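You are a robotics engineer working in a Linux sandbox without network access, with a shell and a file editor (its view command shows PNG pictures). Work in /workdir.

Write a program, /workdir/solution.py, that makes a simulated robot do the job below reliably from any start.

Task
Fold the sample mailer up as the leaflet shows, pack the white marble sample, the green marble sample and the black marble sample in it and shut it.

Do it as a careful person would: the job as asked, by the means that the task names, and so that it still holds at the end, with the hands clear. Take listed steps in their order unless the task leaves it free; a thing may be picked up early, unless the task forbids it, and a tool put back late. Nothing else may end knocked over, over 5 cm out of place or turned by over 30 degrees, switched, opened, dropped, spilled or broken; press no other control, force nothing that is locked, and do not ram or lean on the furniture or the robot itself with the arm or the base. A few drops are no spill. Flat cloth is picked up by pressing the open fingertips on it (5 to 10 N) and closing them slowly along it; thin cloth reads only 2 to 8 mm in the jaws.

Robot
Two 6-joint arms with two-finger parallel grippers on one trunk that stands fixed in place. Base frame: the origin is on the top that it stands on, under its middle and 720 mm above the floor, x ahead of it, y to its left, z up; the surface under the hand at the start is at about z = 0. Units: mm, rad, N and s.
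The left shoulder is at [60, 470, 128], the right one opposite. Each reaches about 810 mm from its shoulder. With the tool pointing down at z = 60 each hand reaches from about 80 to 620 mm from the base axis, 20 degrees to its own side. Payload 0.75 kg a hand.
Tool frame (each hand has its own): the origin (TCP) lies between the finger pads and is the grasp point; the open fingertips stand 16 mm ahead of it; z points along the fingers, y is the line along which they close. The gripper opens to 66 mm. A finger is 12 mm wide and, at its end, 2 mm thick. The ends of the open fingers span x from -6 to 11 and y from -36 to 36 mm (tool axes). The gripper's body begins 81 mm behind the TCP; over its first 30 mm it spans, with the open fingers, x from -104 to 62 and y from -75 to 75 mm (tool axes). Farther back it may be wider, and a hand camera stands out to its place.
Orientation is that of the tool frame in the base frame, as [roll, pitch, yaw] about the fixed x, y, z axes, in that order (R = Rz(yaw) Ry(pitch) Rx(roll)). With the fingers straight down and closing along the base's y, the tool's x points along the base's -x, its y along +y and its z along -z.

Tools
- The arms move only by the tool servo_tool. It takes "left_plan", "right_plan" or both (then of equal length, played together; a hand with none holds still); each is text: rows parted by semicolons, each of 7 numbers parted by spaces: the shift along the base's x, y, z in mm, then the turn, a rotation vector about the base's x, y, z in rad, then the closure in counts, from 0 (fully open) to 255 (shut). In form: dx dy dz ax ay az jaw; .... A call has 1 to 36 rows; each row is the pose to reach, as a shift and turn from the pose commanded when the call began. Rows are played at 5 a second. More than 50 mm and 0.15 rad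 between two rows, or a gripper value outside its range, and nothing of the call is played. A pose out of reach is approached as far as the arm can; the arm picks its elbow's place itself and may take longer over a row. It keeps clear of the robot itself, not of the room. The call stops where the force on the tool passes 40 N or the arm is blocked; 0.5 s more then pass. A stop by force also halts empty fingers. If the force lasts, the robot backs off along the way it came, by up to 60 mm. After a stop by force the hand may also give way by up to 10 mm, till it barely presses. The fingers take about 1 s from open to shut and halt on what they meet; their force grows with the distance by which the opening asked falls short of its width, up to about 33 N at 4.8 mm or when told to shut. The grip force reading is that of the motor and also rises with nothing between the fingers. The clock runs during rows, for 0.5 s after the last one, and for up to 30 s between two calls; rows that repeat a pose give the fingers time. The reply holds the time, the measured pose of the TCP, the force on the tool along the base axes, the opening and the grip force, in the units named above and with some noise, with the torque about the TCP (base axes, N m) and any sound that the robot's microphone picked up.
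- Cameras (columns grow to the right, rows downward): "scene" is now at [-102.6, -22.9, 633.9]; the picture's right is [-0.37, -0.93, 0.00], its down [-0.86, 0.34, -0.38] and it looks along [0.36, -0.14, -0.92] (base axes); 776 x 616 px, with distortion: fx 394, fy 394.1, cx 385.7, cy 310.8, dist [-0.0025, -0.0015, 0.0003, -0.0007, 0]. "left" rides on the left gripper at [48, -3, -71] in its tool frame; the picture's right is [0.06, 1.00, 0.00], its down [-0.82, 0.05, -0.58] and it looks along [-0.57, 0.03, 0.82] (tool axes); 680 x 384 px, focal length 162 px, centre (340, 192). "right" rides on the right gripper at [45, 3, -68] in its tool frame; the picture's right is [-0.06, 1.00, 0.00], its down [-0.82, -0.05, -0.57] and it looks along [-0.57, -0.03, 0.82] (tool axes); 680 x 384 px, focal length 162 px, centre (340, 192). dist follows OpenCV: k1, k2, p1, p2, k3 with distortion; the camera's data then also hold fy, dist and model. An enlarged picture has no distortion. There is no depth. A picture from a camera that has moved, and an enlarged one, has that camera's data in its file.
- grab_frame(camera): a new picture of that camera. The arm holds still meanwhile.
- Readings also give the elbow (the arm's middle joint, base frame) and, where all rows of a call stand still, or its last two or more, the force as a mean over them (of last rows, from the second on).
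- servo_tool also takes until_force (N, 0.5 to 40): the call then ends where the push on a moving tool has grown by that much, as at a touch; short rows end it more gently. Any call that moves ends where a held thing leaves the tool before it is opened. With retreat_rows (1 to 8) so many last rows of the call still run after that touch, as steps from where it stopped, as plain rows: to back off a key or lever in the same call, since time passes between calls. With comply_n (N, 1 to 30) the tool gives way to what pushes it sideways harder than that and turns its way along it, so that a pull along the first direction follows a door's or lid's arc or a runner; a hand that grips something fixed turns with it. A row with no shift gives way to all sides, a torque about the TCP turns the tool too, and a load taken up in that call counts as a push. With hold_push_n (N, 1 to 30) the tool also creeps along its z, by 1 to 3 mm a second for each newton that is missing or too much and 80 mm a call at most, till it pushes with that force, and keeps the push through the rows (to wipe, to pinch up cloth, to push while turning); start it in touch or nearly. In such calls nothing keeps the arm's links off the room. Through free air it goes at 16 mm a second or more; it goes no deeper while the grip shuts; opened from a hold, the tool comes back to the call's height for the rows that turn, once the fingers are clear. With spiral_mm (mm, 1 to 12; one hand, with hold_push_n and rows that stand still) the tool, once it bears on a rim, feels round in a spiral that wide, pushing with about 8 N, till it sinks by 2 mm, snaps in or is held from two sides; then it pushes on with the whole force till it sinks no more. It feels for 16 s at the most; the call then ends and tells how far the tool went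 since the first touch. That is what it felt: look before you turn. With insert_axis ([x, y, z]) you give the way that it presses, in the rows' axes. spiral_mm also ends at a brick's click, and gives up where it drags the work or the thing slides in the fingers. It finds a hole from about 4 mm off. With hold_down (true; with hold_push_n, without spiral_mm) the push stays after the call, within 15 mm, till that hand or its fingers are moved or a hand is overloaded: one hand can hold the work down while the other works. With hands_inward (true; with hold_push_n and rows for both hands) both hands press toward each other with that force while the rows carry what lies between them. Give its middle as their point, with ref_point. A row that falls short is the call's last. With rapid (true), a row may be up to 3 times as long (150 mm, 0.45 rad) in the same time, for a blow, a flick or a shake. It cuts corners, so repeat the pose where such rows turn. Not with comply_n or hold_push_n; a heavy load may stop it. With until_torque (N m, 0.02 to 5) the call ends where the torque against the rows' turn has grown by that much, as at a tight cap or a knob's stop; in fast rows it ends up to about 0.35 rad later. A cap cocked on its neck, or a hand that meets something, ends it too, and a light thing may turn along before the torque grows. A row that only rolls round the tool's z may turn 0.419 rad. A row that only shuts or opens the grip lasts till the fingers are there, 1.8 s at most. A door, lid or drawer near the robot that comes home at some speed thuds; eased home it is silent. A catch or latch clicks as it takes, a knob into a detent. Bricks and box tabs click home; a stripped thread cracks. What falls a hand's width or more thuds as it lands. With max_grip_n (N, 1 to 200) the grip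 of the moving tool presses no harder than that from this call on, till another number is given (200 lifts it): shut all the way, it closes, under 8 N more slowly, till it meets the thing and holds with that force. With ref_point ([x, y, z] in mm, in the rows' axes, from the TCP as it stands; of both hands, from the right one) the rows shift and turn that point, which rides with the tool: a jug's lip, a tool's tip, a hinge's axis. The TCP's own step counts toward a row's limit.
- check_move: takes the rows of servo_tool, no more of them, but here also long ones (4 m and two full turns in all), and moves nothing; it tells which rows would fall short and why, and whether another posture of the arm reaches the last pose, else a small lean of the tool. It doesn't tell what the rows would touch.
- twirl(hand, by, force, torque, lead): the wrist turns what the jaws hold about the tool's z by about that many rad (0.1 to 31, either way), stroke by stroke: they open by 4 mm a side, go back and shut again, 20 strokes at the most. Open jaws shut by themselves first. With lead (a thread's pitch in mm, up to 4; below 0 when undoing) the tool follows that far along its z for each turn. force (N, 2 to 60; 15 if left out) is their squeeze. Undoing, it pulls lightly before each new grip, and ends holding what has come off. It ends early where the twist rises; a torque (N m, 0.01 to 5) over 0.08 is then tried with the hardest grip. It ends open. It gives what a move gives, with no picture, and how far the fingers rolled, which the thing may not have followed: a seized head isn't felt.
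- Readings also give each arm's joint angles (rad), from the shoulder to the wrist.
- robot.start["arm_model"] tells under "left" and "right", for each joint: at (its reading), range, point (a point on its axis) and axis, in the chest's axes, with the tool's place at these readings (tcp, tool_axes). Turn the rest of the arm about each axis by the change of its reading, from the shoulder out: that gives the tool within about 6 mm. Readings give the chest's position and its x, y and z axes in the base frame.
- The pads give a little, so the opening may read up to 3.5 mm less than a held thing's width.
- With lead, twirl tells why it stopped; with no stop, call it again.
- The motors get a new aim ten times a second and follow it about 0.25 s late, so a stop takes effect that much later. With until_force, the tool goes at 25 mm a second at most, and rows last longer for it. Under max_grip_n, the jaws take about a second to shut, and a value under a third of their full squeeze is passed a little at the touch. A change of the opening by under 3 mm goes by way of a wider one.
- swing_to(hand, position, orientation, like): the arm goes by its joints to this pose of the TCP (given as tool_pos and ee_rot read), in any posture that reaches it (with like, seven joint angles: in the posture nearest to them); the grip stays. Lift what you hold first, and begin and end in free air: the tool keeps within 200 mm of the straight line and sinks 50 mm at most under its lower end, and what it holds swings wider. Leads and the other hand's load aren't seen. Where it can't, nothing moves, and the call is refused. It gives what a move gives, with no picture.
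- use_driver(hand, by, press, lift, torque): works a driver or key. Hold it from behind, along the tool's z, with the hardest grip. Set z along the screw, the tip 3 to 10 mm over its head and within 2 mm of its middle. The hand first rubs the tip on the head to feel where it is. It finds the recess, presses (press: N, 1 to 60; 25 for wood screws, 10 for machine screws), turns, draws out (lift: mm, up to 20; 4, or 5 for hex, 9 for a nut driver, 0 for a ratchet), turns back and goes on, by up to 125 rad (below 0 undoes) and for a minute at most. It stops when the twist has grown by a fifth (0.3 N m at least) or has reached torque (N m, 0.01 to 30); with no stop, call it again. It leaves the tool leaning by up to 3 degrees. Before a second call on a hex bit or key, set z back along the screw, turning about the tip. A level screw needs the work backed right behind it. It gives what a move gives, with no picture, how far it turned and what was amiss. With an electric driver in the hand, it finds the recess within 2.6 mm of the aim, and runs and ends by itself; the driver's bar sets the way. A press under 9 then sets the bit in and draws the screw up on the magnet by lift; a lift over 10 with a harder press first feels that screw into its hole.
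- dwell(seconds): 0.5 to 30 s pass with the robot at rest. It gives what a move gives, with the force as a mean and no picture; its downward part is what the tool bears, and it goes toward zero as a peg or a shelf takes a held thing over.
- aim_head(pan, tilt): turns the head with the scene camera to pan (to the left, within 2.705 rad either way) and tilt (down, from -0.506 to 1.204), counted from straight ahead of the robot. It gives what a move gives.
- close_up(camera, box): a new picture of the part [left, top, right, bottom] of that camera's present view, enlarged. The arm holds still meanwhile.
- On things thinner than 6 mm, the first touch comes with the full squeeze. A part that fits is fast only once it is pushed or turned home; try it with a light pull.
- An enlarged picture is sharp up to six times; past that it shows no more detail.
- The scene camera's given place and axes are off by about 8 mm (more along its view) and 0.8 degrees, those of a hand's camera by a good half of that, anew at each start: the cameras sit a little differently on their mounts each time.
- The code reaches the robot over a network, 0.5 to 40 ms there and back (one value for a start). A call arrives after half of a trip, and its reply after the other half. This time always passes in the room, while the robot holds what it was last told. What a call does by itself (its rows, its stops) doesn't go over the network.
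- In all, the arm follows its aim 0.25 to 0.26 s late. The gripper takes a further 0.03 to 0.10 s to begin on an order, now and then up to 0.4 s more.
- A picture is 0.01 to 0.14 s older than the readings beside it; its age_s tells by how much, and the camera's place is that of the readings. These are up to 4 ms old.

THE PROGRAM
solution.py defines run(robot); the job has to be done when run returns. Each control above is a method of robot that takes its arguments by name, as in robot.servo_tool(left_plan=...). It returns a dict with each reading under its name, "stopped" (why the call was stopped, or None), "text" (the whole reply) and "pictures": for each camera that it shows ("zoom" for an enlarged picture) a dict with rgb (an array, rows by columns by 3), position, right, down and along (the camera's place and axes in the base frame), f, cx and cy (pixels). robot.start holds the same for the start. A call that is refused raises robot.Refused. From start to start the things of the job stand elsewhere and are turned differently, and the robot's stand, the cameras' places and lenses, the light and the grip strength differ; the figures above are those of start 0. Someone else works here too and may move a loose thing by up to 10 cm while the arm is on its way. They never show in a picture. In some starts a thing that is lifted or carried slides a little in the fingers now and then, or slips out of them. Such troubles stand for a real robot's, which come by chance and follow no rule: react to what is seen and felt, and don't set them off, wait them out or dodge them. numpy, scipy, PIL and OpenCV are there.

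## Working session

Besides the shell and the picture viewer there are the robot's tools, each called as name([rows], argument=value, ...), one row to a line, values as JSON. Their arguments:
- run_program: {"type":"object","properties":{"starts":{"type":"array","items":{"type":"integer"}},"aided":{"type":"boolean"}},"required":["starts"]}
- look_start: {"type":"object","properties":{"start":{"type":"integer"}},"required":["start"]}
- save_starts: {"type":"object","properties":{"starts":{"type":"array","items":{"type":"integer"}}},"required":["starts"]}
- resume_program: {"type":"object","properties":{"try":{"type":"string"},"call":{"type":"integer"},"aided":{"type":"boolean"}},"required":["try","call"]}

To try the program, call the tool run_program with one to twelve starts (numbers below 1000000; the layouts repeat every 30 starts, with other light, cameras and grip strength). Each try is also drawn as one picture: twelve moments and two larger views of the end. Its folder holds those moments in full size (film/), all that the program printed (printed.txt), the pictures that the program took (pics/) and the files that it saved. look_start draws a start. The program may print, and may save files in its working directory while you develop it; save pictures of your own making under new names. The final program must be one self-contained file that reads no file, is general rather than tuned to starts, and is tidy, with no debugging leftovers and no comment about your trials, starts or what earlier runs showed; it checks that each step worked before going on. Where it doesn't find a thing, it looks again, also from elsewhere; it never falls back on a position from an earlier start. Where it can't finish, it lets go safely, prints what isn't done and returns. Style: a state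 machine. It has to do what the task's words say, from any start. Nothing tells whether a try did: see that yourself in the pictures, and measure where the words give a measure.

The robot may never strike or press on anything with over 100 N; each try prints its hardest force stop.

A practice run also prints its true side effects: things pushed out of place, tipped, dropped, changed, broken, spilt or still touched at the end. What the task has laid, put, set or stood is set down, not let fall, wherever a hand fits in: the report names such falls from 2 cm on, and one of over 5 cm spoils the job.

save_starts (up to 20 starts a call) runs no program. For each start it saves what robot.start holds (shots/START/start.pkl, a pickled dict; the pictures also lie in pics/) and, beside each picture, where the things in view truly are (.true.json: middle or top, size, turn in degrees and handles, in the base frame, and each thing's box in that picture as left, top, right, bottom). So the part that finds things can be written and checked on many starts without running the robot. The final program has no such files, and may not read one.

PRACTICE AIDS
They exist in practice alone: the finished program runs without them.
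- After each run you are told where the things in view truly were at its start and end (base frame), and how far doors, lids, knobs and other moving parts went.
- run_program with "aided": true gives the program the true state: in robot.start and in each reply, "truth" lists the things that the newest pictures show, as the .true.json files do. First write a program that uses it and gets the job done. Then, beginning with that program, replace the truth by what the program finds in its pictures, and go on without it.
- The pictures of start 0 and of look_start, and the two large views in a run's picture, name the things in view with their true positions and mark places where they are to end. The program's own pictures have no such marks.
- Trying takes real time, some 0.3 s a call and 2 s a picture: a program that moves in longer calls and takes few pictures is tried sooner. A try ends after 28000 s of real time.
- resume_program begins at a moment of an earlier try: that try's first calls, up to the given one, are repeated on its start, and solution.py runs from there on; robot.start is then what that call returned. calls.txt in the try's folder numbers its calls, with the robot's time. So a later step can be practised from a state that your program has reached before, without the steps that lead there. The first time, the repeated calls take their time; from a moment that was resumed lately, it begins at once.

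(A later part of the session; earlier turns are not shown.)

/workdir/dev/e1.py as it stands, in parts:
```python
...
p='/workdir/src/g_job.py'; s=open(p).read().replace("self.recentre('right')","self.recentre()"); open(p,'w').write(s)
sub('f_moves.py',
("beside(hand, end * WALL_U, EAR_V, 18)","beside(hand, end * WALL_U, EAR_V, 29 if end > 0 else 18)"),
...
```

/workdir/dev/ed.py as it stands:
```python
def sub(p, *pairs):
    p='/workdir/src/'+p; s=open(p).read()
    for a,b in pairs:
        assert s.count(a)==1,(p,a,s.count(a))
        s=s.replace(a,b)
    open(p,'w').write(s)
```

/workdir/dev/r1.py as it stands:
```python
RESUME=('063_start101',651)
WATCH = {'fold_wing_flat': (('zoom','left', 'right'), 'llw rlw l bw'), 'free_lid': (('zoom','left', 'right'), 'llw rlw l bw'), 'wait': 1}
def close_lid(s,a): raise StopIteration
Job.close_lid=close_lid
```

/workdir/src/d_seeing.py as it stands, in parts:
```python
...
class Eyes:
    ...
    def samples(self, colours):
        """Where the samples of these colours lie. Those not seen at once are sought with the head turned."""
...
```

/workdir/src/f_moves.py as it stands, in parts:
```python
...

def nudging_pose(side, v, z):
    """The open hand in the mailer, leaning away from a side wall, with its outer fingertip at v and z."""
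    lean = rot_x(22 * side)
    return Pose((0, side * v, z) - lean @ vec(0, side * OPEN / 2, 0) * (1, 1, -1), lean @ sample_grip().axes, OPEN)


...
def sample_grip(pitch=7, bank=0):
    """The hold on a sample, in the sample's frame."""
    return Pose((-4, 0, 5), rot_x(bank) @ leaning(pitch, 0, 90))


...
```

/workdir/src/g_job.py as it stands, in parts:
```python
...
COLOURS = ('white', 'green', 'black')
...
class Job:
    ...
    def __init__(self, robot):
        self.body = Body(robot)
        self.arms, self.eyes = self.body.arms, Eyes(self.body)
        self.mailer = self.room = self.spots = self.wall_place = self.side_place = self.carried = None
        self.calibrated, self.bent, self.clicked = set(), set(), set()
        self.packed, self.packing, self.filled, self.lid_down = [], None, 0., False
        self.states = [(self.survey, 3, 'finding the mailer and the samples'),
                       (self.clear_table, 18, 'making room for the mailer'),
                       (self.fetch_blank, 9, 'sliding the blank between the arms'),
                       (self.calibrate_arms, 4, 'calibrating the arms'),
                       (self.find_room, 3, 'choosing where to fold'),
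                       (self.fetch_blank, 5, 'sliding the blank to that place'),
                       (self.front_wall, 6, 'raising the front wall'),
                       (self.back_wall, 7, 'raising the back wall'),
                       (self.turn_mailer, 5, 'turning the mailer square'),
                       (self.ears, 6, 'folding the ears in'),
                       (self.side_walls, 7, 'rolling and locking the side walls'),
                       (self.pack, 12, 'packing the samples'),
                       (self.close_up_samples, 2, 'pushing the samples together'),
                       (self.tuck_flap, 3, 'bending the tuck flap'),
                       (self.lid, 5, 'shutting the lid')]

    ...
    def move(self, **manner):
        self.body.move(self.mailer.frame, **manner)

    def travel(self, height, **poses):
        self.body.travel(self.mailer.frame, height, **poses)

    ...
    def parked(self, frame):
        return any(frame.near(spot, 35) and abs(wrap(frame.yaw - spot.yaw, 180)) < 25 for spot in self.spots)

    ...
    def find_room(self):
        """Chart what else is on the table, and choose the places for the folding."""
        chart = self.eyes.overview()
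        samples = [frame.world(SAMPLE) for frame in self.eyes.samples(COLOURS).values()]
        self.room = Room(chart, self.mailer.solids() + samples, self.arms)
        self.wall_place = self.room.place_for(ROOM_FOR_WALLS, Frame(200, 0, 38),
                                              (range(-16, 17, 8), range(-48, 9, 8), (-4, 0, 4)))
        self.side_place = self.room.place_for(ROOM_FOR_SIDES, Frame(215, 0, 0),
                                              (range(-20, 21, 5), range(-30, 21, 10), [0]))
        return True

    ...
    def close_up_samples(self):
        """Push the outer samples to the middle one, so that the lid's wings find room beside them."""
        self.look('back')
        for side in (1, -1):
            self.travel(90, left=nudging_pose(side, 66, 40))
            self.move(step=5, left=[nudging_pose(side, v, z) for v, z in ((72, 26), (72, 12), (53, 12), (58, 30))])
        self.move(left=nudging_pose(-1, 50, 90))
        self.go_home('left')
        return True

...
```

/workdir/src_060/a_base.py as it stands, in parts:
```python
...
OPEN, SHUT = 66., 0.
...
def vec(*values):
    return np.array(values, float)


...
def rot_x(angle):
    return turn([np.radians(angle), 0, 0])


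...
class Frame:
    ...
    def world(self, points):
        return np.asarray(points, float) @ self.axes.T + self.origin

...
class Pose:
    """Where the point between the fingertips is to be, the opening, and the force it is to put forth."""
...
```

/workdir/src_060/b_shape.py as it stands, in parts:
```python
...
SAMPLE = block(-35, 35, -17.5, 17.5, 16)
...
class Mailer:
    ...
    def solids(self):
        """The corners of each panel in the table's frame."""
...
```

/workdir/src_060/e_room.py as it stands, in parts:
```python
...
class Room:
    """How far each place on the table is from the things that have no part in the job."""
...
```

```bash
cd /workdir; sed -n 150,520p src/a_base.py
```

```text
        at, axes, _ = self.forward(self.joints)
        true_at, true_axes, _ = self.forward(self.joints + self.joint_error)
        self.axes = true_axes @ axes.T @ self.read_axes
        self.at = self.read_at + true_at - at + self.shift + TIP_AHEAD * self.axes[:, 2]

    def adopt(self, shift):
        """Take the fingertips to be so far from where they were thought to be."""
        self.shift = self.shift + shift
        self.goal = Pose(self.goal.at + shift, self.goal.axes, self.goal.gap)
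        self.correct()

    def rebase(self, gap):
        """Take the measured pose as the commanded one, as the robot does after a stop."""
        self.told = self.read_at, self.read_axes
        self.goal = Pose(self.at, self.axes, gap)
        self.bias = np.zeros(6)
        self.unsure = True

    def forward(self, joints):
        axes, offset, points, shafts = np.eye(3), np.zeros(3), [], []
        for point, shaft, angle in zip(self.points, self.shafts, joints - self.zero):
            points.append(axes @ point + offset)
            shafts.append(axes @ shaft)
            step = turn(shaft * angle)
            offset = axes @ (point - step @ point) + offset
            axes = axes @ step
        at, shafts = axes @ self.tcp + offset, np.array(shafts)
        return at, axes @ self.tool, np.vstack([np.cross(shafts, at - np.array(points)).T, shafts.T])

    def inverse(self, at, axes, joints):
        joints = np.array(joints)
        for _ in range(40):
            now, now_axes, jacobian = self.forward(joints)
            miss = np.r_[at - now, 200 * cv2.Rodrigues(axes @ now_axes.T)[0].ravel()]
            jacobian[3:] *= 200
            step = np.linalg.solve(jacobian.T @ jacobian + 10 * np.eye(6), jacobian.T @ miss)
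            size = np.abs(step).max()
            joints += step * min(1, .3 / max(size, 1e-9))
            if size < 2e-5:
                break
        return joints

    def joints_for(self, pose, near):
        """The joint readings at which the fingertips are truly at the pose."""
        at = pose.at - TIP_AHEAD * pose.axes[:, 2] - self.shift
        return self.inverse(at, pose.axes, near + self.joint_error) - self.joint_error

    def lag(self, joints, heading, push):
        """How far the joints stay behind their aim from weight, friction and a push at the tips."""
        _, axes, jacobian = self.forward(joints)
        lever = -(jacobian[2] + np.cross(jacobian[3:].T, -130 * axes[:, 2])[:, 2])
        rising = vec(-4, .024 * lever[1] - 5.2, 2, .1 * lever[3] - 4, .1 * lever[4] - 2.6, -5)
        falling = vec(4, .086 * lever[1] - 6.9, .029 * lever[2] + 8.8, .1 * lever[3] + 4, .1 * lever[4] + 3, 5)
        torque = jacobian[:3].T @ push + jacobian[3:].T @ np.cross(TIP_AHEAD * axes[:, 2], push)
        return ((rising + falling + heading * (rising - falling)) / 2 - torque / self.STIFFNESS) * 1e-3

    def aims(self, poses):
        """The poses to command so that the fingertips pass through the given ones."""
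        joints = rest = self.inverse(self.read_at, self.read_axes, self.joints)
        aims = []
        for pose in poses:
            joints = self.joints_for(pose, joints)
            moving = np.abs(joints - rest) > .0012
            self.heading = np.where(moving, np.sign(joints - rest), self.heading)
            rest = np.where(moving, joints, rest)
            aims.append(self.forward(joints - self.lag(joints, self.heading, pose.push) + self.bias)[:2])
        return aims

    def posture(self, pose):
        """The joint readings for a pose, with the wrist bent down and no joint wound past half a turn."""
        wrist = pose.at - WRIST_BEHIND * pose.axes[:, 2] - self.shift
        reach = wrist - self.points[0]
        joints = vec(np.arctan2(reach[1], reach[0]) * self.shafts[0, 2], 0, 1.5, 0, 0, 0)
        for _ in range(15):
            at, axes, jacobian = self.forward(joints)
            lever = (TIP_AHEAD - WRIST_BEHIND) * axes[:, 2]
            slopes = jacobian[:3, :3] + np.cross(jacobian[3:, :3].T, lever).T
            joints[:3] += np.clip(np.linalg.lstsq(slopes, wrist - at - lever, rcond=1e-2)[0], -.25, .25)
        basis = np.c_[jacobian[3:, 3:5], np.cross(*jacobian[3:, 3:5].T)]
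        joints[3:] = Rotation.from_matrix(basis.T @ pose.axes @ axes.T @ basis).as_euler('XYX')
        return joints - self.joint_error

    def miss(self):
        """How far each joint is from its goal."""
        now = self.inverse(self.read_at, self.read_axes, self.joints)
        return self.joints_for(self.goal, now) - now

    def reckon_told(self):
        """In free air, recover the commanded pose from the measured one."""
        now = self.inverse(self.read_at, self.read_axes, self.joints)
        self.told = self.forward(now - self.lag(now, self.heading, np.zeros(3)))[:2]
        self.unsure = False

    def after_stop(self):
        """Recover the commanded pose from the measured one and the load on the joints."""
        now = self.inverse(self.read_at, self.read_axes, self.joints)
        self.told = self.forward(now - self.lag(now, np.zeros(6), -self.force))[:2]
        self.bias, self.unsure = np.zeros(6), True


class Body:
    """The robot's two arms, moved in the calibrated frame. A move that is stopped raises Failed."""
    MAX_ROWS = 28

    def __init__(self, robot):
        self.robot = robot
        self.arms = {hand: Arm(hand, robot.start) for hand in HANDS}
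        self.heard = ''

    def call(self, control, **arguments):
        try:
            reply = getattr(self.robot, control)(**arguments)
        except self.robot.Refused as refusal:
            raise Failed('the robot refused %s: %s' % (control, refusal))
        if 'left_tool_pos' in reply:
            for arm in self.arms.values():
                arm.read(reply)
        self.heard += str(reply.get('heard') or '')
        return reply

    def picture(self, camera):
        return self.call('grab_frame', camera=camera)['pictures'][camera]

    def wait(self, seconds):
        self.call('dwell', seconds=seconds)

    def swing(self, hand, pose):
        """Go by the joints through free air; this also fixes the commanded pose."""
        arm = self.arms[hand]
        gap, tcp = arm.goal.gap, pose.at - TIP_AHEAD * pose.axes[:, 2]
        reply = self.call('swing_to', hand=hand, position=list(tcp), like=list(np.insert(arm.posture(pose), 2, 0)),
                          orientation=list(Rotation.from_matrix(pose.axes).as_euler('xyz')))
        arm.rebase(gap)
        if reply['stopped']:
            raise Failed('the %s arm was stopped on its way' % hand)
        arm.told, arm.goal, arm.unsure = (tcp, pose.axes), Pose(pose.at, pose.axes, gap), False

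    def move(self, frame=Frame(), step=35, turn_step=5.5, linger=0, squeeze=None, **paths):
        """Take one hand or both through poses given in the frame, and linger for so many rows at the last."""
        paths = {hand: path if isinstance(path, list) else [path] for hand, path in paths.items()}
        rows = {hand: [] for hand in paths}
        last = {hand: self.arms[hand].goal for hand in paths}
        for poses in zip(*paths.values()):
            goals = {hand: pose.after(last[hand], frame) for hand, pose in zip(paths, poses)}
            count = max(max(norm(goal.at - last[hand].at) / step,
                            np.degrees(norm(turn_of(goal.axes @ last[hand].axes.T))) / turn_step,
                            norm(goal.push - last[hand].push) / 5) for hand, goal in goals.items())
            count = max(1, int(np.ceil(count - 1e-6)))
            for hand, goal in goals.items():
                rows[hand] += [last[hand].toward(goal, (k + 1) / count) for k in range(count)]
            last = goals
        rows = {hand: poses + [poses[-1]] * linger for hand, poses in rows.items()}
        for k in range(0, len(next(iter(rows.values()))), self.MAX_ROWS):
            self.play({hand: poses[k:k + self.MAX_ROWS] for hand, poses in rows.items()},
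                      {'max_grip_n': squeeze} if squeeze else {})

    def play(self, rows, options):
        """Play rows of poses in one call. If the call ends because the fingers lost touch, play the rest anew."""
        aims = {hand: [self.arms[hand].told] + self.arms[hand].aims(poses) for hand, poses in rows.items()}
        plans, sources = {hand + '_plan': [] for hand in rows}, []
        for k in range(len(next(iter(rows.values())))):
            steps = {hand: (aim[k + 1][0] - aim[k][0], turn_of(aim[k + 1][1] @ aim[k][1].T))
                     for hand, aim in aims.items()}
            parts = 1 + int(max(max(norm(shift) / 48, norm(twist) / .14) for shift, twist in steps.values()))
            sources += [k] * parts
            for hand, (shift, twist) in steps.items():
                (at, axes), (from_at, from_axes) = aims[hand][0], aims[hand][k]
                jaw = round(255 * np.clip(1 - rows[hand][k].gap / OPEN, 0, 1))
                for share in np.arange(1, parts + 1) / parts:
                    row = *(from_at + share * shift - at), *turn_of(turn(share * twist) @ from_axes @ axes.T)
                    plans[hand + '_plan'].append(' '.join('%.4f' % x for x in row) + ' %d' % jaw)
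        reply = self.call('servo_tool', **{key: '; '.join(plan) for key, plan in plans.items()}, **options)
        for hand, poses in rows.items():
            self.arms[hand].told, self.arms[hand].goal = aims[hand][-1], poses[-1]
        trouble = reply['stopped']
        for hand, arm in self.arms.items():
            short = hand + ' hand out of reach' in reply['text']
            if reply['stopped'] or short:
                arm.after_stop()
            if short and norm(arm.at - arm.goal.at) > 15:
                trouble = trouble or 'the %s hand fell short' % hand
        if not trouble:
            return
        row = re.search(r'stopped in row (\d+)', reply['text'])
        if 'left the tool' in reply['text'] and row:
            first = max(1, sources[min(int(row[1]), len(sources)) - 1])
            count = sources[-1] + 1 - first
            rest = {hand: rows[hand][first:] if hand in rows else [arm.goal] * count for hand, arm in self.arms.items()}
            return self.play(rest, options) if count else None
        for arm in self.arms.values():
            arm.goal = Pose(arm.at, arm.axes, SHUT if arm.goal.gap < 1 and arm.gap < 40 else arm.gap)
        raise Failed('a hand was stopped: %s' % trouble)

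    def route(self, hand, frame, pose, height):
        """The way to a pose over the given height, with the wrist's joints turning evenly."""
        arm = self.arms[hand]
        goal = pose.after(arm.goal, frame)
        ends = [Pose((*end.at[:2], max(end.at[2], height)), end.axes) for end in (arm.goal, goal)]
        first, last = arm.joints_for(ends[0], arm.joints), arm.posture(ends[1])
        way = [Pose(ends[0].at)]
        for share in np.linspace(0, 1, 7)[1:]:
            axes = arm.forward(first + share * (last - first) + arm.joint_error)[1]
            way.append(Pose(ends[0].at + share * (ends[1].at - ends[0].at), axes, goal.gap))
        return way + [Pose(goal.at, goal.axes)]

    def travel(self, frame=Frame(), height=0, exact=True, **poses):
        """Take one hand or both through free air to poses given in the frame."""
        self.move(step=45, turn_step=7, **{hand: self.route(hand, frame, pose, height) for hand, pose in poses.items()})
        if exact:
            self.settle(*poses)

    def settle(self, *hands, within=1.2):
        """In free air, take out what the joints' friction has left of the way."""
        for attempt in range(3):
            off = [hand for hand in hands if norm(self.arms[hand].at - self.arms[hand].goal.at) > within]
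            for hand in hands:
                arm = self.arms[hand]
                if arm.unsure or (hand in off and norm(arm.at - arm.goal.at) > 4):
                    arm.reckon_told()
                    arm.bias = np.zeros(6)
                elif hand in off and attempt:
                    arm.bias += np.clip(.7 * arm.miss(), -.015, .015)
            if not off:
                break
            self.move(**{hand: Pose() for hand in off})
        for hand in hands:
            self.arms[hand].bias = np.zeros(6)

    def touch_down(self, *hands):
        """Sink until the fingertips, or what they hold, bear on something."""
        sinking = [self.arms[hand] for hand in hands]
        for _ in range(18):
            heights = {arm: arm.at[2] for arm in sinking}
            self.move(**{arm.hand: Pose(arm.goal.at - 2.5 * UP) for arm in sinking})
            for arm, height in heights.items():
                if arm.force[2] > np.interp(height - arm.at[2], (1, 2.5), (5, 16)):
                    arm.goal = Pose((*arm.goal.at[:2], arm.at[2]), arm.goal.axes, arm.goal.gap)
                    sinking.remove(arm)
            if not sinking:
                return
        raise Failed('the fingers met nothing to bear on')

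    def press(self, hand, force):
        """Press down where the fingertips are."""
        arm = self.arms[hand]
        self.move(linger=1, **{hand: Pose((*arm.goal.at[:2], arm.at[2]), push=-force * UP)})

    def rub(self, force, **goals):
        """Slide to poses while pressing down, at whatever height the fingertips have met the table."""
        paths = {}
        for hand, goal in goals.items():
            arm = self.arms[hand]
            way = vec(*(goal.at - arm.goal.at)[:2], 0)
            push = force * (SLIDING_FRICTION * way / max(norm(way), 3) - UP)
            paths[hand] = [Pose(vec(*arm.goal.at[:2], arm.at[2]) + share * way, axes, push=push)
                           for share, axes in ((.2, None), (1, goal.axes))]
        self.move(step=12, **paths)

    def lift(self, height, *hands):
        """Stop pressing and rise by so much."""
        self.move(**{hand: [Pose(), Pose(self.arms[hand].goal.at + height * UP)] for hand in hands})

    def draw_back(self, hand, distance):
        """Retreat along the fingers."""
        goal = self.arms[hand].goal
        self.move(**{hand: Pose(goal.at - distance * goal.axes[:, 2])})
```

```bash
cd /workdir; cat dev/dry2.py; cat dev/S; cat src/b_shape.py | head -70
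```

```text
"""usage: dry2.py [-v] [-to state] starts -- runs the final program on a kinematic stand-in and reports limits and clearances."""
import os,sys,pickle,json,glob
for f in sorted(glob.glob('/workdir/src/[a-g]_*.py')): exec(compile(open(f).read(),f,'exec'))
from scipy.spatial import cKDTree
np.set_printoptions(precision=1,suppress=True)
def cuboid(x,y,z,d=10):
    g=np.stack(np.meshgrid(*[np.linspace(a,b,2+int(abs(b-a)/d)) for a,b in(x,y,z)],indexing='ij'),-1)
    m=np.ones(g.shape[:3],bool); m[1:-1,1:-1,1:-1]=False; return g[m]
BODY=np.vstack([cuboid((-30,30),(-75,75),(-127,-97)),cuboid((30,62),(-20,20),(-125,-87)),cuboid((-104,-30),(-25,25),(-140,-97)),cuboid((-32,32),(-32,32),(-250,-127),16)])
def fingers(gap): return np.array([(x*(6+5*min(s,65)/65),k*(gap/2+y*(2+.5*min(s,65))),-s) for s in np.arange(0,97,8.) for x in(-1,1) for y in(0,1) for k in(-1,1)])
def cloud(a): return [a.at+P@a.axes.T for P in (fingers(a.goal.gap),BODY)]
def links(a):
    q=a.joints; axes,off=np.eye(3),np.zeros(3); pts=[]
    for p,s,x in zip(a.points,a.shafts,q-a.zero):
        pts.append(axes@p+off); st=turn(s*x); off=axes@(p-st@p)+off; axes=axes@st
    return np.linspace(pts[2],pts[4],12)
class D: pass
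def panels(m):
    out=[]
    for S in m.solids():
        T=S[1::2]; c=T.mean(0); E=np.vstack([np.linspace(a,b,2+int(norm(a-b)/10)) for a,b in zip(T,np.roll(T,-1,0))]); out.append(np.vstack([c+k*(E-c) for k in (1,.75,.5,.25)]))
    return out
def report(b,h,st):
    a=b.arms[h]; F,B=cloud(a); o=b.arms[OTHER[h]]; O=np.vstack(cloud(o)); A=np.vstack([F,B])
    d={'hand':cKDTree(O).query(A,distance_upper_bound=40)[0].min(),'pole':min(np.linalg.norm(A[:,:2],axis=1).min(),np.linalg.norm(links(a)[:,:2],axis=1).min()-30)-27,'table':B[:,2].min()+12,
       'arm':cKDTree(links(o)).query(np.vstack([A[::4],links(a)]))[0].min()-35}
    if D.leaf is not None:
        P=D.leaf.local(A); d['leaflet']=np.max([(-96+np.minimum(P[:,2],265)*.5-P[:,0])*.9,np.abs(P[:,1])-210,P[:,2]-265],0).min()+10
    A2=np.vstack([A,links(a)-(0,0,35)])
    for t in D.things+[{'name':'sample','centre':(f.x,f.y),'yaw':f.yaw,'size':(70,35,16),'foot_top_z':(0,16)} for c,f in D.S.items() if c!=D.held and c not in D.job.packed]:
        P=Frame(*t['centre'][:2],t['yaw']).local(A2); sx,sy=t['size'][:2]
        side=np.linalg.norm(P[:,:2],axis=1)-sx/2 if sx==sy else np.maximum(np.abs(P[:,0])-sx/2,np.abs(P[:,1])-sy/2)
        d['T:'+t['name']]=min(d.get('T:'+t['name'],999),np.maximum(side,P[:,2]-t['foot_top_z'][1]).min()+12)
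    if D.P is not None:
        x=cKDTree(B).query(D.P,distance_upper_bound=20)[0]
        if x.min()<15: d['body:'+D.names[x.argmin()]]=x.min()+13
    for k,v in d.items(): st[k]=min(st.get(k,1e9),v)
    st.setdefault('q',[]).append(a.joints.copy())
def play(s,rows,options):
    S={h:{} for h in rows}; D.P=None; D.calls+=1; n=len(next(iter(rows.values()))); D.t+=n*.2+.5
    if D.job.mailer and D.panels:
        PP=panels(D.job.mailer); D.names=np.array(sum([[k]*len(p) for k,p in zip(PANELS,PP)],[])); P=np.vstack(PP); up=P[:,2]>8
        if up.any(): D.P,D.names=P[up],D.names[up]
    for k in range(n):
        for h in rows:
            a=s.arms[h]; p=rows[h][k]; q=a.joints_for(p,a.joints_for(a.goal.toward(p,.5),a.joints))
            a.joints=q; a.read_at,a.read_axes,_=a.forward(q); a.correct(); a.goal=p; a.gap=p.gap if p.gap>0 else 34; a.force=-p.push; a.unsure=False
            if norm(a.at-p.at)>1.5: S[h]['MISS']=max(norm(a.at-p.at),S[h].get('MISS',0))
        if k%2==0 or k==n-1:
            for h in rows: report(s,h,S[h])
    s.heard='click'
    for h,st in S.items():
        Q=np.array(st.pop('q')); a=s.arms[h]; m=np.minimum(Q-a.range[:,0],a.range[:,1]-Q).min(0)
        bad=['j%d lim %.2f'%(i+1,m[i]) for i in range(6) if m[i]<.12]+(['j5 %.2f'%np.abs(Q[:,4]).min()] if np.abs(Q[:,4]).min()<.15 else [])
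        bad+=['%s %.0f'%kv for kv in st.items() if kv[1]<20 or kv[0]=='MISS']
        if bad or D.verbose:
            f=sys._getframe()
            while not f.f_code.co_filename.endswith('g_job.py') or f.f_code.co_name in('move','travel','go_home','follow','hold_down'): f=f.f_back
            print('  ',D.state,f.f_code.co_name,f.f_lineno,h[0],a.at.round(),'q',Q[-1].round(1) if D.verbose else '',' '.join(bad))
def swing(s,h,p):
    a=s.arms[h]; a.joints=a.joints_for(p,a.posture(p)); a.read_at,a.read_axes,_=a.forward(a.joints); a.correct(); a.goal=Pose(p.at,p.axes,66)
def touch(s,*hs,**k): pass
Body.picture=lambda s,c:D.st['pictures']['scene']; Body.play=play; Body.swing=swing; Body.settle=lambda s,*h,**k:None; Body.call=lambda s,*a,**k:{}; Body.touch_down=touch
Eyes.grey_area=lambda s,c:D.calls*100; Eyes.samples=lambda s,cs:{c:D.S[c] for c in cs}; Eyes.hand_chart=lambda *a:None; Eyes.level=lambda s,b:b
Job.check_pinch=lambda *a:None; Job.check_hold=lambda *a:None
def look(s,*c):
    if s.room is None: s.mailer=Mailer(D.M)
    return s.mailer.angles
Job.look=look; _pick=Job.pick; _set=Job.set_down; _slide=Job.slide; _Room=Room.__init__
def pick(s,hand,colour,frame,grip,*o):
    D.seen=frame; D.held=colour
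    if D.info: print('   pick',hand,colour,frame.origin,'yaw %.0f'%frame.yaw,'z',grip.axes[:,2].round(2),'strain %.0f'%s.strain(hand,frame,grip))
    _pick(s,hand,colour,frame,grip,*o)
def set_down(s,hand,frame,*a): D.S[D.held]=frame; _set(s,hand,frame,*a)
def room(s,chart,solids,arms):
    _Room(s,chart,solids,arms)
    if D.st['left_tool_pos'][1]<200:
        P=chart.places[...,:2]; s.distance[:]=np.min([100+0*P[...,0]]+[np.linalg.norm(P-t['centre'][:2],axis=2)-t['size'][0]/2 for t in D.things if t['size'][0]==t['size'][1]],0)
Job.pick=pick; Job.set_down=set_down; Room.__init__=room
def find_samples(*a): return [(1,'',D.seen)]
def hand_view(*a): return None
def place_camera(*a): return None,100
def sighting(*a): return 0
def calibrate(*a): return 0
def fit_mailer(c,m,*a): return m,0
args=sys.argv[1:]; D.verbose='-v' in args; D.info='-i' in args; D.panels='-p' in args; to=[a[3:] for a in args if a.startswith('to=')]
for n in [int(a) for a in args if a.isdigit()] or range(30):
    D.st=pickle.load(open(f'/workdir/shots/{n}/start.pkl','rb')); T=json.load(open(f'/workdir/shots/{n}/pics/000_scene.true.json')); T=T if isinstance(T,list) else T['things']
    F=lambda t,d=0:Frame(*t['centre'][:2],wrap(t['yaw']+d)); D.M=[F(t,90) for t in T if t['name']=='sample mailer'][0]; D.S=dict(zip(COLOURS,[F(t) for t in T if t['name']=='marble sample']))
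    D.leaf=([F(t,90) for t in T if t['name']=='leaflet' and t['centre'][1]<0]+[None])[0]; D.calls=D.t=0; D.held=None
    D.things=[t for t in T if 'foot_top_z' in t and not any(w in t['name'] for w in('sample','leaflet'))]
    if n==19: D.things.append({'name':'barrel lid','centre':(295,215),'size':(85,85,25),'yaw':0,'foot_top_z':(0,25)})
    class R: start=D.st; Refused=KeyError
    j=D.job=Job(R); print('start',n)
    for state,tries,_ in j.states:
        D.state=state.__name__
        for k in range(tries+1):
            if state(): break
        else: print('NOT DONE',D.state); break
        if D.state in to: break
    if D.info: print('   calls',D.calls,'t',round(D.t))
#!/usr/bin/env python3
# summary of a batch: ./S 063
import sys,glob,re
for d in sorted(glob.glob('/workdir/runs/%s*'%sys.argv[1]),key=lambda p:int(p.split('start')[-1])):
    L=open(d+'/log.txt').read().split('\n'); A={}
    for l in L:
        if ' true ' in l or ' wait ' in l: A.update(re.findall(r'(\w+)=(-?\d+)',l))
    S=[l for l in L if l.count('np.float64')>=2]
    uv=sorted([(int(float(a)),int(float(b))) for a,b in re.findall(r'np.float64\(([-\d.]+)\), np.float64\(([-\d.]+)\)',S[-1])],key=lambda p:p[1]) if S else ''
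    lk=[l for l in L if ' look ' in l][-1]
    print(d.split('start')[-1],' '.join('%s=%s'%(k,A.get(k)) for k in('l','bw','tf','llw','rlw')),uv,'| seen',lk.split('bare')[1].split(' ',2)[2],'| F',sum('FAILED' in l for l in L),'M',sum('MOVED' in l for l in L))


# ---------------------------------------------------------------- the mailer's shape

CARD = 3.
WALL_U, WALL_V, LID_U, TUCK_U = 56.6, 88.3, 114.6, 224.2
EAR_V, WING_V, TOP_V, INNER_V, EDGE_V, FRONT_U = 85., 77., 146.3, 153.3, 210.5, -114.8
EAR = [(112.3, 85.8), (110.4, 113.4), (96.7, 138.4), (63.5, 138.4), (59.6, 134.3), (59.6, 85.8)]
WING = [(217.3, 77.8), (200.3, 126.6), (163.7, 126.6), (148, 117), (138, 109.5), (129, 101.5), (122.5, 93),
        (118.5, 85), (117, 77.8)]
TUCK = [(275.3, 50.5), (273.5, 58.8), (268.8, 66), (261, 71), (252.5, 72.7), (TUCK_U, 72.7)]
INNER = [(53.5, INNER_V), (50.3, EDGE_V), (40.7, EDGE_V), (39, 213.3), (20.5, 213.3), (18.8, EDGE_V)]
FRONT = [(FRONT_U, 85.8), (FRONT_U, 10.8), (-109.5, 9.3), (-105.6, 5.4)]


def mirror_u(points):
    return [(-u, v) for u, v in points[::-1]]


def mirror_v(points):
    return [(u, -v) for u, v in points[::-1]]


def both_v(points):
    return points + mirror_v(points)


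SIDE_FLAP = [(WALL_U, WALL_V), (58, 95), (58, 147.8), (53.8, 147.8)] + INNER
OUTLINE = np.array(both_v(TUCK + [(TUCK_U, 77.8)] + WING + [(LID_U, 77.8), (LID_U, 85.8)] + EAR + SIDE_FLAP
                          + mirror_u(SIDE_FLAP) + mirror_u(EAR) + FRONT))
SLOTS = [np.array([(a, c), (a, d), (b, d), (b, c)]) for a, b in ((17.8, 41.7), (-41.7, -17.8))
         for c, d in ((80, 84.7), (-84.7, -80))]


def rim(polygon, spacing, shortest=9., outward=1):
    """Points along a polygon's sides, with the sides' outward normals."""
    polygon = np.asarray(polygon, float)
    following = np.roll(polygon, -1, 0)
    sense = outward * np.sign(np.sum(polygon[:, 0] * following[:, 1] - polygon[:, 1] * following[:, 0]))
    points, normals = [], []
    for a, b in zip(polygon, following):
        length = norm(b - a)
        if length >= shortest:
            along, count = (b - a) / length, max(1, int((length - 3) / spacing))
            points += [a + along * (1.5 + (k + .5) / count * (length - 3)) for k in range(count)]
            normals += [sense * vec(along[1], -along[0])] * count
    return np.array(points), np.array(normals)


def flat_edges():
    """Points and normals of the edges at which the flat blank shows against the table."""
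    points, normals = rim(OUTLINE, 4)
    seen = (np.abs(np.abs(points[:, 0]) - 58.8) > 2) | (np.abs(points[:, 1]) > 140)
    parts = [(points[seen], normals[seen])] + [rim(slot, 4, 4, -1) for slot in SLOTS]
    points, normals = (np.vstack(part) for part in zip(*parts))
    return np.c_[points, np.full(len(points), CARD)], np.c_[normals, np.zeros(len(points))]


FLAT_EDGES = flat_edges()


def panel_table():
    """For each panel: its parent, a point of its crease, the way it points when flat, and its outline."""
    panels = {
        'base': (None, (0, 0), (1, 0), both_v([(WALL_U, WALL_V), (-WALL_U, WALL_V)])),
        'front': ('base', (-WALL_U, 0), (-1, 0), both_v([(-WALL_U, 85.8), (FRONT_U, 85.8)])),
        'back': ('base', (WALL_U, 0), (1, 0), both_v([(LID_U, 85.8), (WALL_U, 85.8)])),
        'lid': ('back', (LID_U, 0), (1, 0), both_v([(TUCK_U, 77.8), (LID_U, 77.8)])),
        'tuck': ('lid', (TUCK_U, 0), (1, 0), both_v(TUCK))}
    for hand, side in SIDE.items():
```

```bash
cd /workdir/dev; cat > /tmp/e.py <<'E'
from ed import sub
sub('f_moves.py',('''    """The open hand in the mailer, leaning away from a side wall, with its outer fingertip at v and z."""
    lean = rot_x(22 * side)
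    return Pose((0, side * v, z) - lean @ vec(0, side * OPEN / 2, 0) * (1, 1, -1), lean @ sample_grip().axes, OPEN)
''','''    """The shut fingers in the mailer, leaning away from a side wall."""
    return Pose((0, side * v, z), rot_x(24 * side) @ sample_grip().axes, SHUT)
'''))
sub('g_job.py',("((72, 26), (72, 12), (53, 12), (58, 30))","((73, 26), (73, 14), (61, 14), (62, 30))"),
("self.move(left=nudging_pose(-1, 50, 90))","self.move(left=nudging_pose(-1, 40, 90))"))
E
python3 /tmp/e.py 2>&1 || PYTHONPATH=. python3 /tmp/e.py; python3 dry2.py -p -v 3 | grep -E "close_up|start|NOT"; grep -n "def parking" -A22 ../src/e_room.py; grep -n "ROOM_FOR_SIDES\|SAMPLE " ../src/*.py
```

```text
Traceback (most recent call last):
  File "/tmp/e.py", line 1, in <module>
    from ed import sub
ModuleNotFoundError: No module named 'ed'
start 3
   close_up_samples close_up_samples 582 l [235. 117. 101.] q [ 1.2  0.4  1.4 -0.2  1.6 -1.6] body:tuck 18
   close_up_samples close_up_samples 582 l [235.  86.  40.] q [ 1.3  0.6  1.4 -0.2  1.6 -1.9] 
   close_up_samples close_up_samples 583 l [235.  82.  30.] q [ 1.3  0.6  1.4 -0.2  1.5 -1.9] 
   close_up_samples close_up_samples 582 l [235. -46.  40.] q [ 1.2  0.5  1.6  0.   0.7 -1.9] 
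   close_up_samples close_up_samples 583 l [235. -42.  30.] q [ 1.2  0.5  1.6  0.   0.6 -1.9] 
   close_up_samples close_up_samples 584 l [235. -20.  90.] q [ 1.2  0.3  1.6  0.   0.8 -1.9] 
   close_up_samples close_up_samples 585 l [231. 358. 192.] q [ 0.6 -0.5  2.1 -0.   1.5  0.3] 
   close_up_samples close_up_samples 585 l [230. 400. 200.] q [ 0.4 -0.6  2.1  0.   1.6  0.4] 
54:    def parking(self):
55-        """Three free places for the samples, side by side and left of where the mailer is folded."""
56-        spots = [Frame(x, 266, 90) for x in (-2, 58, 118)]
57-        return [self.place_for(SAMPLE * (1, 1.6, 0), spot, ([0], range(-16, 25, 8), [0])) for spot in spots]
58-
59-    def middle(self, others):
60-        """A free place between the arms, away from the other places given."""
61-        spots = [Frame(x, y) for x in range(200, 301, 25) for y in range(-10, 91, 25)]
62-        return max(spots, key=lambda spot: min(110, self.clearance(spot.origin),
63-                                               *(norm(spot.origin - other.origin) for other in others))
64-                   - .1 * norm(spot.origin - (230, 40, 0)))
65-
66-    def strain(self, arm, pose):
67-        """0 for a pose that the arm takes with ease; more near its joints' ends, the robot's pole or other things."""
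68-        joints = arm.posture(pose)
69-        at, axes, _ = arm.forward(joints + arm.joint_error)
70-        miss = norm(at + arm.shift + TIP_AHEAD * axes[:, 2] - pose.at)
71-        spare = min((joints - arm.range[:, 0]).min(), (arm.range[:, 1] - joints).min())
72-        stretch = norm((pose.at - WRIST_BEHIND * pose.axes[:, 2] - arm.points[0])[:2])
73-        corners = pose.at + HAND_CORNERS @ pose.axes.T
74-        from_pole = np.linalg.norm(corners[:, :2], axis=1).min() - POLE
75-        return (10 * max(0, miss - 2) + 150 * max(0, .3 - spare) + max(0, stretch - 550) + max(0, 35 - from_pole)
76-                + .25 * self.crowding(corners, 0))
../src/b_shape.py:91:SAMPLE = block(-35, 35, -17.5, 17.5, 16)
../src/d_seeing.py:115:    mask = chart.cover([frame.world(SAMPLE * (.92, .85, 1))]) > 0
../src/d_seeing.py:128:    halo = SAMPLE * (42 / 35, 24.5 / 17.5, 1)
../src/e_room.py:20:ROOM_FOR_SIDES = np.array(lattice(-60, 60, -215, 215) + lattice(-60, 0, 215, 350) + lattice(60, 160, -200, 130))
../src/e_room.py:57:        return [self.place_for(SAMPLE * (1, 1.6, 0), spot, ([0], range(-16, 25, 8), [0])) for spot in spots]
../src/g_job.py:241:        self.side_place = self.room.place_for(ROOM_FOR_SIDES, Frame(215, 0, 0),
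```

```bash
cd /workdir; sed -n 1,53p src/e_room.py; sed -n 76,130p src/e_room.py
```

```text
# ---------------------------------------------------------------- room on the table

POLE, MOUNT = 30., 190.
HAND_CORNERS = np.array([(x, y, -97) for x in (-30, 30) for y in (-75, -35, 0, 35, 75)]
                        + [(x, y, -100) for x in (-104, -70, 62) for y in (-25, 25)] + [(0, 0, -WRIST_BEHIND)], float)
GRIPS = np.array([(u, side * v, 0) for side in (1, -1) for u, v in (
    (0, 182), (0, 117), (-30, 55), (30, 55), (40, 0), (85, 60), (-85, 60), (150, 50), (195, 50), (178, 100),
    (250, 40), (85, 112), (-85, 112))], float)


def lattice(low_u, high_u, low_v, high_v):
    return [(u, v, 0) for u in np.linspace(low_u, high_u, 2 + (high_u - low_u) // 25)
            for v in np.linspace(low_v, high_v, 2 + (high_v - low_v) // 25)]


BLANK_RIM = slab(rim(OUTLINE, 20, 5)[0], 0)[::2]
ROOM_FOR_WALLS = np.vstack([BLANK_RIM, lattice(280, 420, 0, 60)])
ROOM_FOR_SIDES = np.array(lattice(-60, 60, -215, 215) + lattice(-60, 0, 215, 350) + lattice(60, 160, -200, 130))


class Room:
    """How far each place on the table is from the things that have no part in the job."""

    def __init__(self, chart, solids, arms):
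        self.low, self.scale = chart.low, chart.scale
        own = cv2.dilate(chart.cover(solids), np.ones((9, 9))) > 0
        for arm in arms.values():
            own |= np.linalg.norm(chart.places[..., :2] - arm.points[0][:2], axis=2) < MOUNT
        x, y = chart.places[..., 0], chart.places[..., 1]
        own |= (x < -25) | (y < -480) | (x < 70) & (y < 170)
        taken = ((chart.greyness() > 0) | (chart.card() > 0) | ~chart.seen) & ~own
        taken = cv2.morphologyEx(taken.astype(np.uint8), cv2.MORPH_OPEN, np.ones((3, 3)))
        taken = cv2.morphologyEx(taken, cv2.MORPH_CLOSE, np.ones((5, 5)))
        outside, inside = (cv2.distanceTransform(mask, cv2.DIST_L2, 5) for mask in (1 - taken, taken))
        self.distance = (outside - inside) * chart.scale

    def clearance(self, points):
        cells = np.round((points[..., :2] - self.low) / self.scale).astype(int)
        cells = np.clip(cells, 0, np.array(self.distance.shape[::-1]) - 1)
        return self.distance[cells[..., 1], cells[..., 0]]

    def crowding(self, points, margin=12):
        """By how much the points come nearer to other things than the margin."""
        return max(0., margin - float(self.clearance(points).min()))

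    def place_for(self, points, wish, shifts):
        """The place near the wished one at which the points are clear of other things."""
        steps = [vec(x, y, yaw) for x in shifts[0] for y in shifts[1] for yaw in shifts[2]]
        return wish.moved(min(steps, key=lambda step: 8 * self.crowding(wish.moved(step).world(points))
                              + norm(step * (1, 1, 3))))

                + .25 * self.crowding(corners, 0))

    def way_for_blank(self, arms, start, goal):
        """The next place to slide the blank to: the goal, or one from which it gets there past other things."""
        def cost(stops):
            legs = list(zip(stops, stops[1:]))
            if not all(grips_for(arms, *leg) for leg in legs):
                return np.inf
            swept = np.array([frame.world(BLANK_RIM) for leg in legs for frame in between(*leg, 8)[1:]])
            turned_alone = sum(abs(a.step_to(b)[2]) for a, b in legs if len(grips_for(arms, a, b)) < 2)
            return 10 * self.crowding(swept) + 5 * turned_alone + sum(60 + norm(a.step_to(b) * (1, 1, 2)) for a, b in legs)

        ways = [[start, goal]] + [[start, Frame(x, y, start.yaw + share * start.step_to(goal)[2]), goal]
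                                  for x in range(60, 261, 40) for y in range(-170, 1, 40) for share in (0, .35, .7)
                                  if not start.near(Frame(x, y), 35) or share]
        return min(ways, key=cost)[1]


def between(start, goal, steps):
    return [start.moved(share * start.step_to(goal)) for share in np.linspace(0, 1, steps + 1)]


def grips_for(arms, start, goal):
    """Where on the flat blank each hand should press to slide it: two hands if they can, else the right one."""
    ways = np.array([frame.world(GRIPS) for frame in between(start, goal, 4)])[..., :2]
    usable = {}
    for hand, arm in arms.items():
        shoulder = arm.points[0][:2]
        reach = np.linalg.norm(ways - shoulder, axis=-1)
        nearest = np.clip((shoulder - ways) @ shoulder / reach ** 2, 0, 1)[..., None] * (ways - shoulder) + shoulder
        usable[hand] = np.flatnonzero(((reach > 230) & (reach < 570) & (np.linalg.norm(nearest, axis=-1) > 105)
                                       & (np.linalg.norm(ways, axis=-1) > 135) & (ways[..., 0] > -30)).all(0))
    lefts, rights = (ways[..., 1][:, usable[hand]] for hand in HANDS)
    apart = (lefts[:, :, None] - rights[:, None, :]).min(0)
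    if (apart > 190).any():
        left, right = np.unravel_index(np.where(apart > 190, np.abs(apart - 260), np.inf).argmin(), apart.shape)
        return {'left': GRIPS[usable['left'][left]], 'right': GRIPS[usable['right'][right]]}
    central = [grip for grip in GRIPS[usable['right']] if norm(grip - (40, 0, 0)) < 130]
    return {'right': min(central, key=lambda grip: norm(grip - (40, 0, 0)))} if central else {}
```

```bash
cd /workdir/dev; cat > /tmp/e.py <<'E'
from ed import sub
sub('e_room.py',("for x in (-2, 58, 118)","for x in (-8, 52, 112)"))
sub('g_job.py',("""        samples = [frame.world(SAMPLE) for frame in self.eyes.samples(COLOURS).values()]
        self.room = Room(chart, self.mailer.solids() + samples, self.arms)
""","""        to_move = [frame.world(SAMPLE) for frame in self.eyes.samples(COLOURS).values() if not self.parked(frame)]
        self.room = Room(chart, self.mailer.solids() + to_move, self.arms)
"""),
("self.mailer = self.room = self.spots = self.wall_place","self.mailer = self.room = self.wall_place"),
("self.packed, self.packing, self.filled, self.lid_down = [], None, 0., False","self.spots, self.packed, self.packing, self.filled, self.lid_down = [], [], None, 0., False"),
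("""            self.travel(90, left=nudging_pose(side, 66, 40))
            self.move(step=5, left=[nudging_pose(side, v, z) for v, z in ((73, 26), (73, 14), (61, 14), (62, 30))])
        self.move(left=nudging_pose(-1, 40, 90))
""","""            self.travel(85, left=nudging_pose(side, -10, 66, 40))
            self.move(step=5, left=[nudging_pose(side, *at) for at in ((0, 73, 26), (0, 73, 14), (0, 61, 14), (0, 62, 30))])
            self.move(left=nudging_pose(side, -10, 50, 85))
"""))
sub('f_moves.py',("def nudging_pose(side, v, z):","def nudging_pose(side, u, v, z):"),("Pose((0, side * v, z), rot_x(24","Pose((u, side * v, z), rot_x(24"))
E
PYTHONPATH=. python3 /tmp/e.py; python3 dry2.py -p 3 17 21 | grep -E "close_up|start|NOT|pack|clear_t"; echo "WATCH = {'wait': 1}" > r1.py; cat dbg2.py | head -90
```

```text
start 3
   pack pick 166 l [112. 262.   7.] q  T:sample 18
   pack pick 168 l [112. 262.  11.] q  T:sample 18
   pack pick 166 l [ 52. 262.   7.] q  T:sample 18
   pack pick 168 l [ 52. 262.  11.] q  T:sample 18
start 17
   pack pick 166 l [112. 262.   7.] q  T:sample 18
   pack pick 168 l [112. 262.  11.] q  T:sample 18
   pack pick 166 l [ 52. 262.   7.] q  T:sample 18
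   pack pick 168 l [ 52. 262.  11.] q  T:sample 18
start 21
   pack pick 166 l [112. 262.   7.] q  T:sample 18
   pack pick 168 l [112. 262.  11.] q  T:sample 18
   pack pick 166 l [ 52. 262.   7.] q  T:sample 18
   pack pick 168 l [ 52. 262.  11.] q  T:sample 18


# ---- dev only
import pickle, json, time, os, sys, glob, traceback
np.set_printoptions(precision=1, suppress=True, linewidth=220)
_log = open('log.txt', 'a')
Body.n = 0; Body.truth = None; Body.t = 0
def log(*a): print('#%d t%.0f' % (Body.n, Body.t), *a, file=_log, flush=True)
def where():
    f = sys._getframe(2); out = []
    while f:
        if isinstance(f.f_locals.get('self'), Job) and f.f_code.co_name not in ('move', 'travel', 'run', '<lambda>', 'go_home'): out.append('%s:%d' % (f.f_code.co_name, f.f_lineno))
        f = f.f_back
    return '<'.join(out)
_call = Body.call; _seen = {}
_trace = open('trace.txt', 'a')
def _c(s, control, **k):
    r = _call(s, control, **k); Body.n += 1; Body.t = r.get('time_s', Body.t)
    if r.get('truth'):
        Body.truth = r['truth']
        for t in Body.truth:
            if 'mailer' in t['name'] or 'marble' in t['name']: continue
            c = vec(*t['centre']); L = _seen.setdefault(t['name'], []); k = [i for i, o in enumerate(L) if norm(o - c) < 45]
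            if not k: L.append(c)
            elif norm(L[k[0]] - c) > 1.5: log('MOVED', t['name'], L[k[0]], c); L[k[0]] = c
    if control in ('servo_tool', 'swing_to', 'dwell'):
        odd = [l for l in r['text'].split('\n') if not l.startswith(('time_s', 'left_', 'right_', 'left joints', 'right joints', 'chest', 'head', 'stops so far'))]
        if odd: log('!!', where(), ' | '.join(odd)[:230])
    else:
        print('#%d t%.0f %s %s' % (Body.n, Body.t, where(), control), file=_trace, flush=True)
    return r
Body.call = _c
_play = Body.play
def _p(s, rows, *a):
    try: _play(s, rows, *a)
    finally:
        F = Job.it.mailer.frame if Job.it.mailer else Frame()
        print('#%d t%.0f %s' % (Body.n, Body.t, where()), *['| %s %s e%s F%s g%.1f' % (h[0], F.local(x.goal.at), (x.at - x.goal.at) @ F.axes, (x.force @ F.axes).round(), x.gap) for h, x in s.arms.items() if h in rows], file=_trace, flush=True)
Body.play = _p
def short(name): return ''.join(w[0] for w in name.split())
def true_angles():
    return {''.join(w[0] for w in t['name'].split()[2:]): t['now'] for t in Body.truth or [] if 'now' in t and 'mailer' in t['name']}
def true_box():
    M = [t for t in Body.truth or [] if t['name'] == 'sample mailer']
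    return Frame(*M[0]['centre'][:2], M[0]['yaw'] + 90) if M else None
def fr(f): return '(%.1f %.1f %.1f)' % (f.x, f.y, wrap(f.yaw)) if f else '-'
def true_samples():
    M = true_box(); return [(fr(Frame(*t['centre'][:2], t['yaw'])), t['centre'][2], t.get('tilt'), M and tuple(M.local(t['centre'])[:2].round())) for t in Body.truth or [] if t['name'] == 'marble sample']
def tell_truth():
    if Body.truth: log('     true', fr(true_box()), ' '.join('%s=%.0f' % kv for kv in sorted(true_angles().items()) if abs(kv[1]) > .5))
_fit = fit_mailer
def fit_mailer(chart, mailer, creases, *a):
    m, bare = _fit(chart, mailer, creases, *a)
    log('  look', fr(m.frame), 'bare %.0f' % bare, ' '.join('%s=%.0f' % (short(k), m.angles[k]) for k in creases)); tell_truth()
    return m, bare
_find = find_samples
def find_samples(chart, *a):
    r = _find(chart, *a); log('  samples', *['%s %.2f %s' % (c, f, fr(p)) for f, c, p in r if f > .55])
    if Body.truth: log('     true', *[x[0] for x in true_samples()])
    return r
_cal = calibrate
def calibrate(arm, S):
    m = _cal(arm, S)
    if len(S) >= 6: log('  cal', arm.hand, len(S), 'miss %.2f' % m, arm.joint_error * 1e3, arm.shift)
    return m
_finit = Failed.__init__
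def _fi(s, *a): _finit(s, *a); log('FAILED', where(), *a)
Failed.__init__ = _fi
KINDS = ('Job', 'Body', 'Arm', 'Pose', 'Frame', 'View', 'Mailer', 'Room', 'Eyes')
def _plain(o):
    if type(o).__name__ in KINDS: return ('@', type(o).__name__, _plain({k: v for k, v in o.__dict__.items() if k not in ('robot', 'states') and not (type(o).__name__ == 'Eyes' and k == 'body') and not (type(o).__name__ == 'Job' and k == 'arms')}))
    if isinstance(o, dict): return {k: _plain(v) for k, v in o.items()}
    if isinstance(o, list): return [_plain(v) for v in o]
    if isinstance(o, tuple): return tuple(_plain(v) for v in o)
    return o
def _rich(o):
    if isinstance(o, tuple) and len(o) == 3 and isinstance(o[0], str) and o[0] == '@':
        x = object.__new__(globals()[o[1]]); x.__dict__.update(_rich(o[2])); return x
    if isinstance(o, dict): return {k: _rich(v) for k, v in o.items()}
    if isinstance(o, list): return [_rich(v) for v in o]
    if isinstance(o, tuple): return tuple(_rich(v) for v in o)
    return o
def snap(job, half=125, at=(20, 0, 40)):
    b = job.body; u, v = job.eyes.view.pixels(job.mailer.frame.world(at)); hh = half * 616 / 776
    u = min(max(u, half), 775 - half); v = min(max(v, hh), 615 - hh)
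    p = b.call('close_up', camera='scene', box=[int(u - half), int(v - hh), int(u + half), int(v + hh)])['pictures']['zoom']
    cv2.imwrite('z%03d.png' % Body.n, p['rgb'][:, :, ::-1]); tell_truth()
RESUME = None; STOP = None; SNAPS = []; WATCH = {}
_move = Job.move
def _m(s, **k):
```

```bash
cd /workdir; ./mk dbg2.py r1.py
```

```text
(no output)
```

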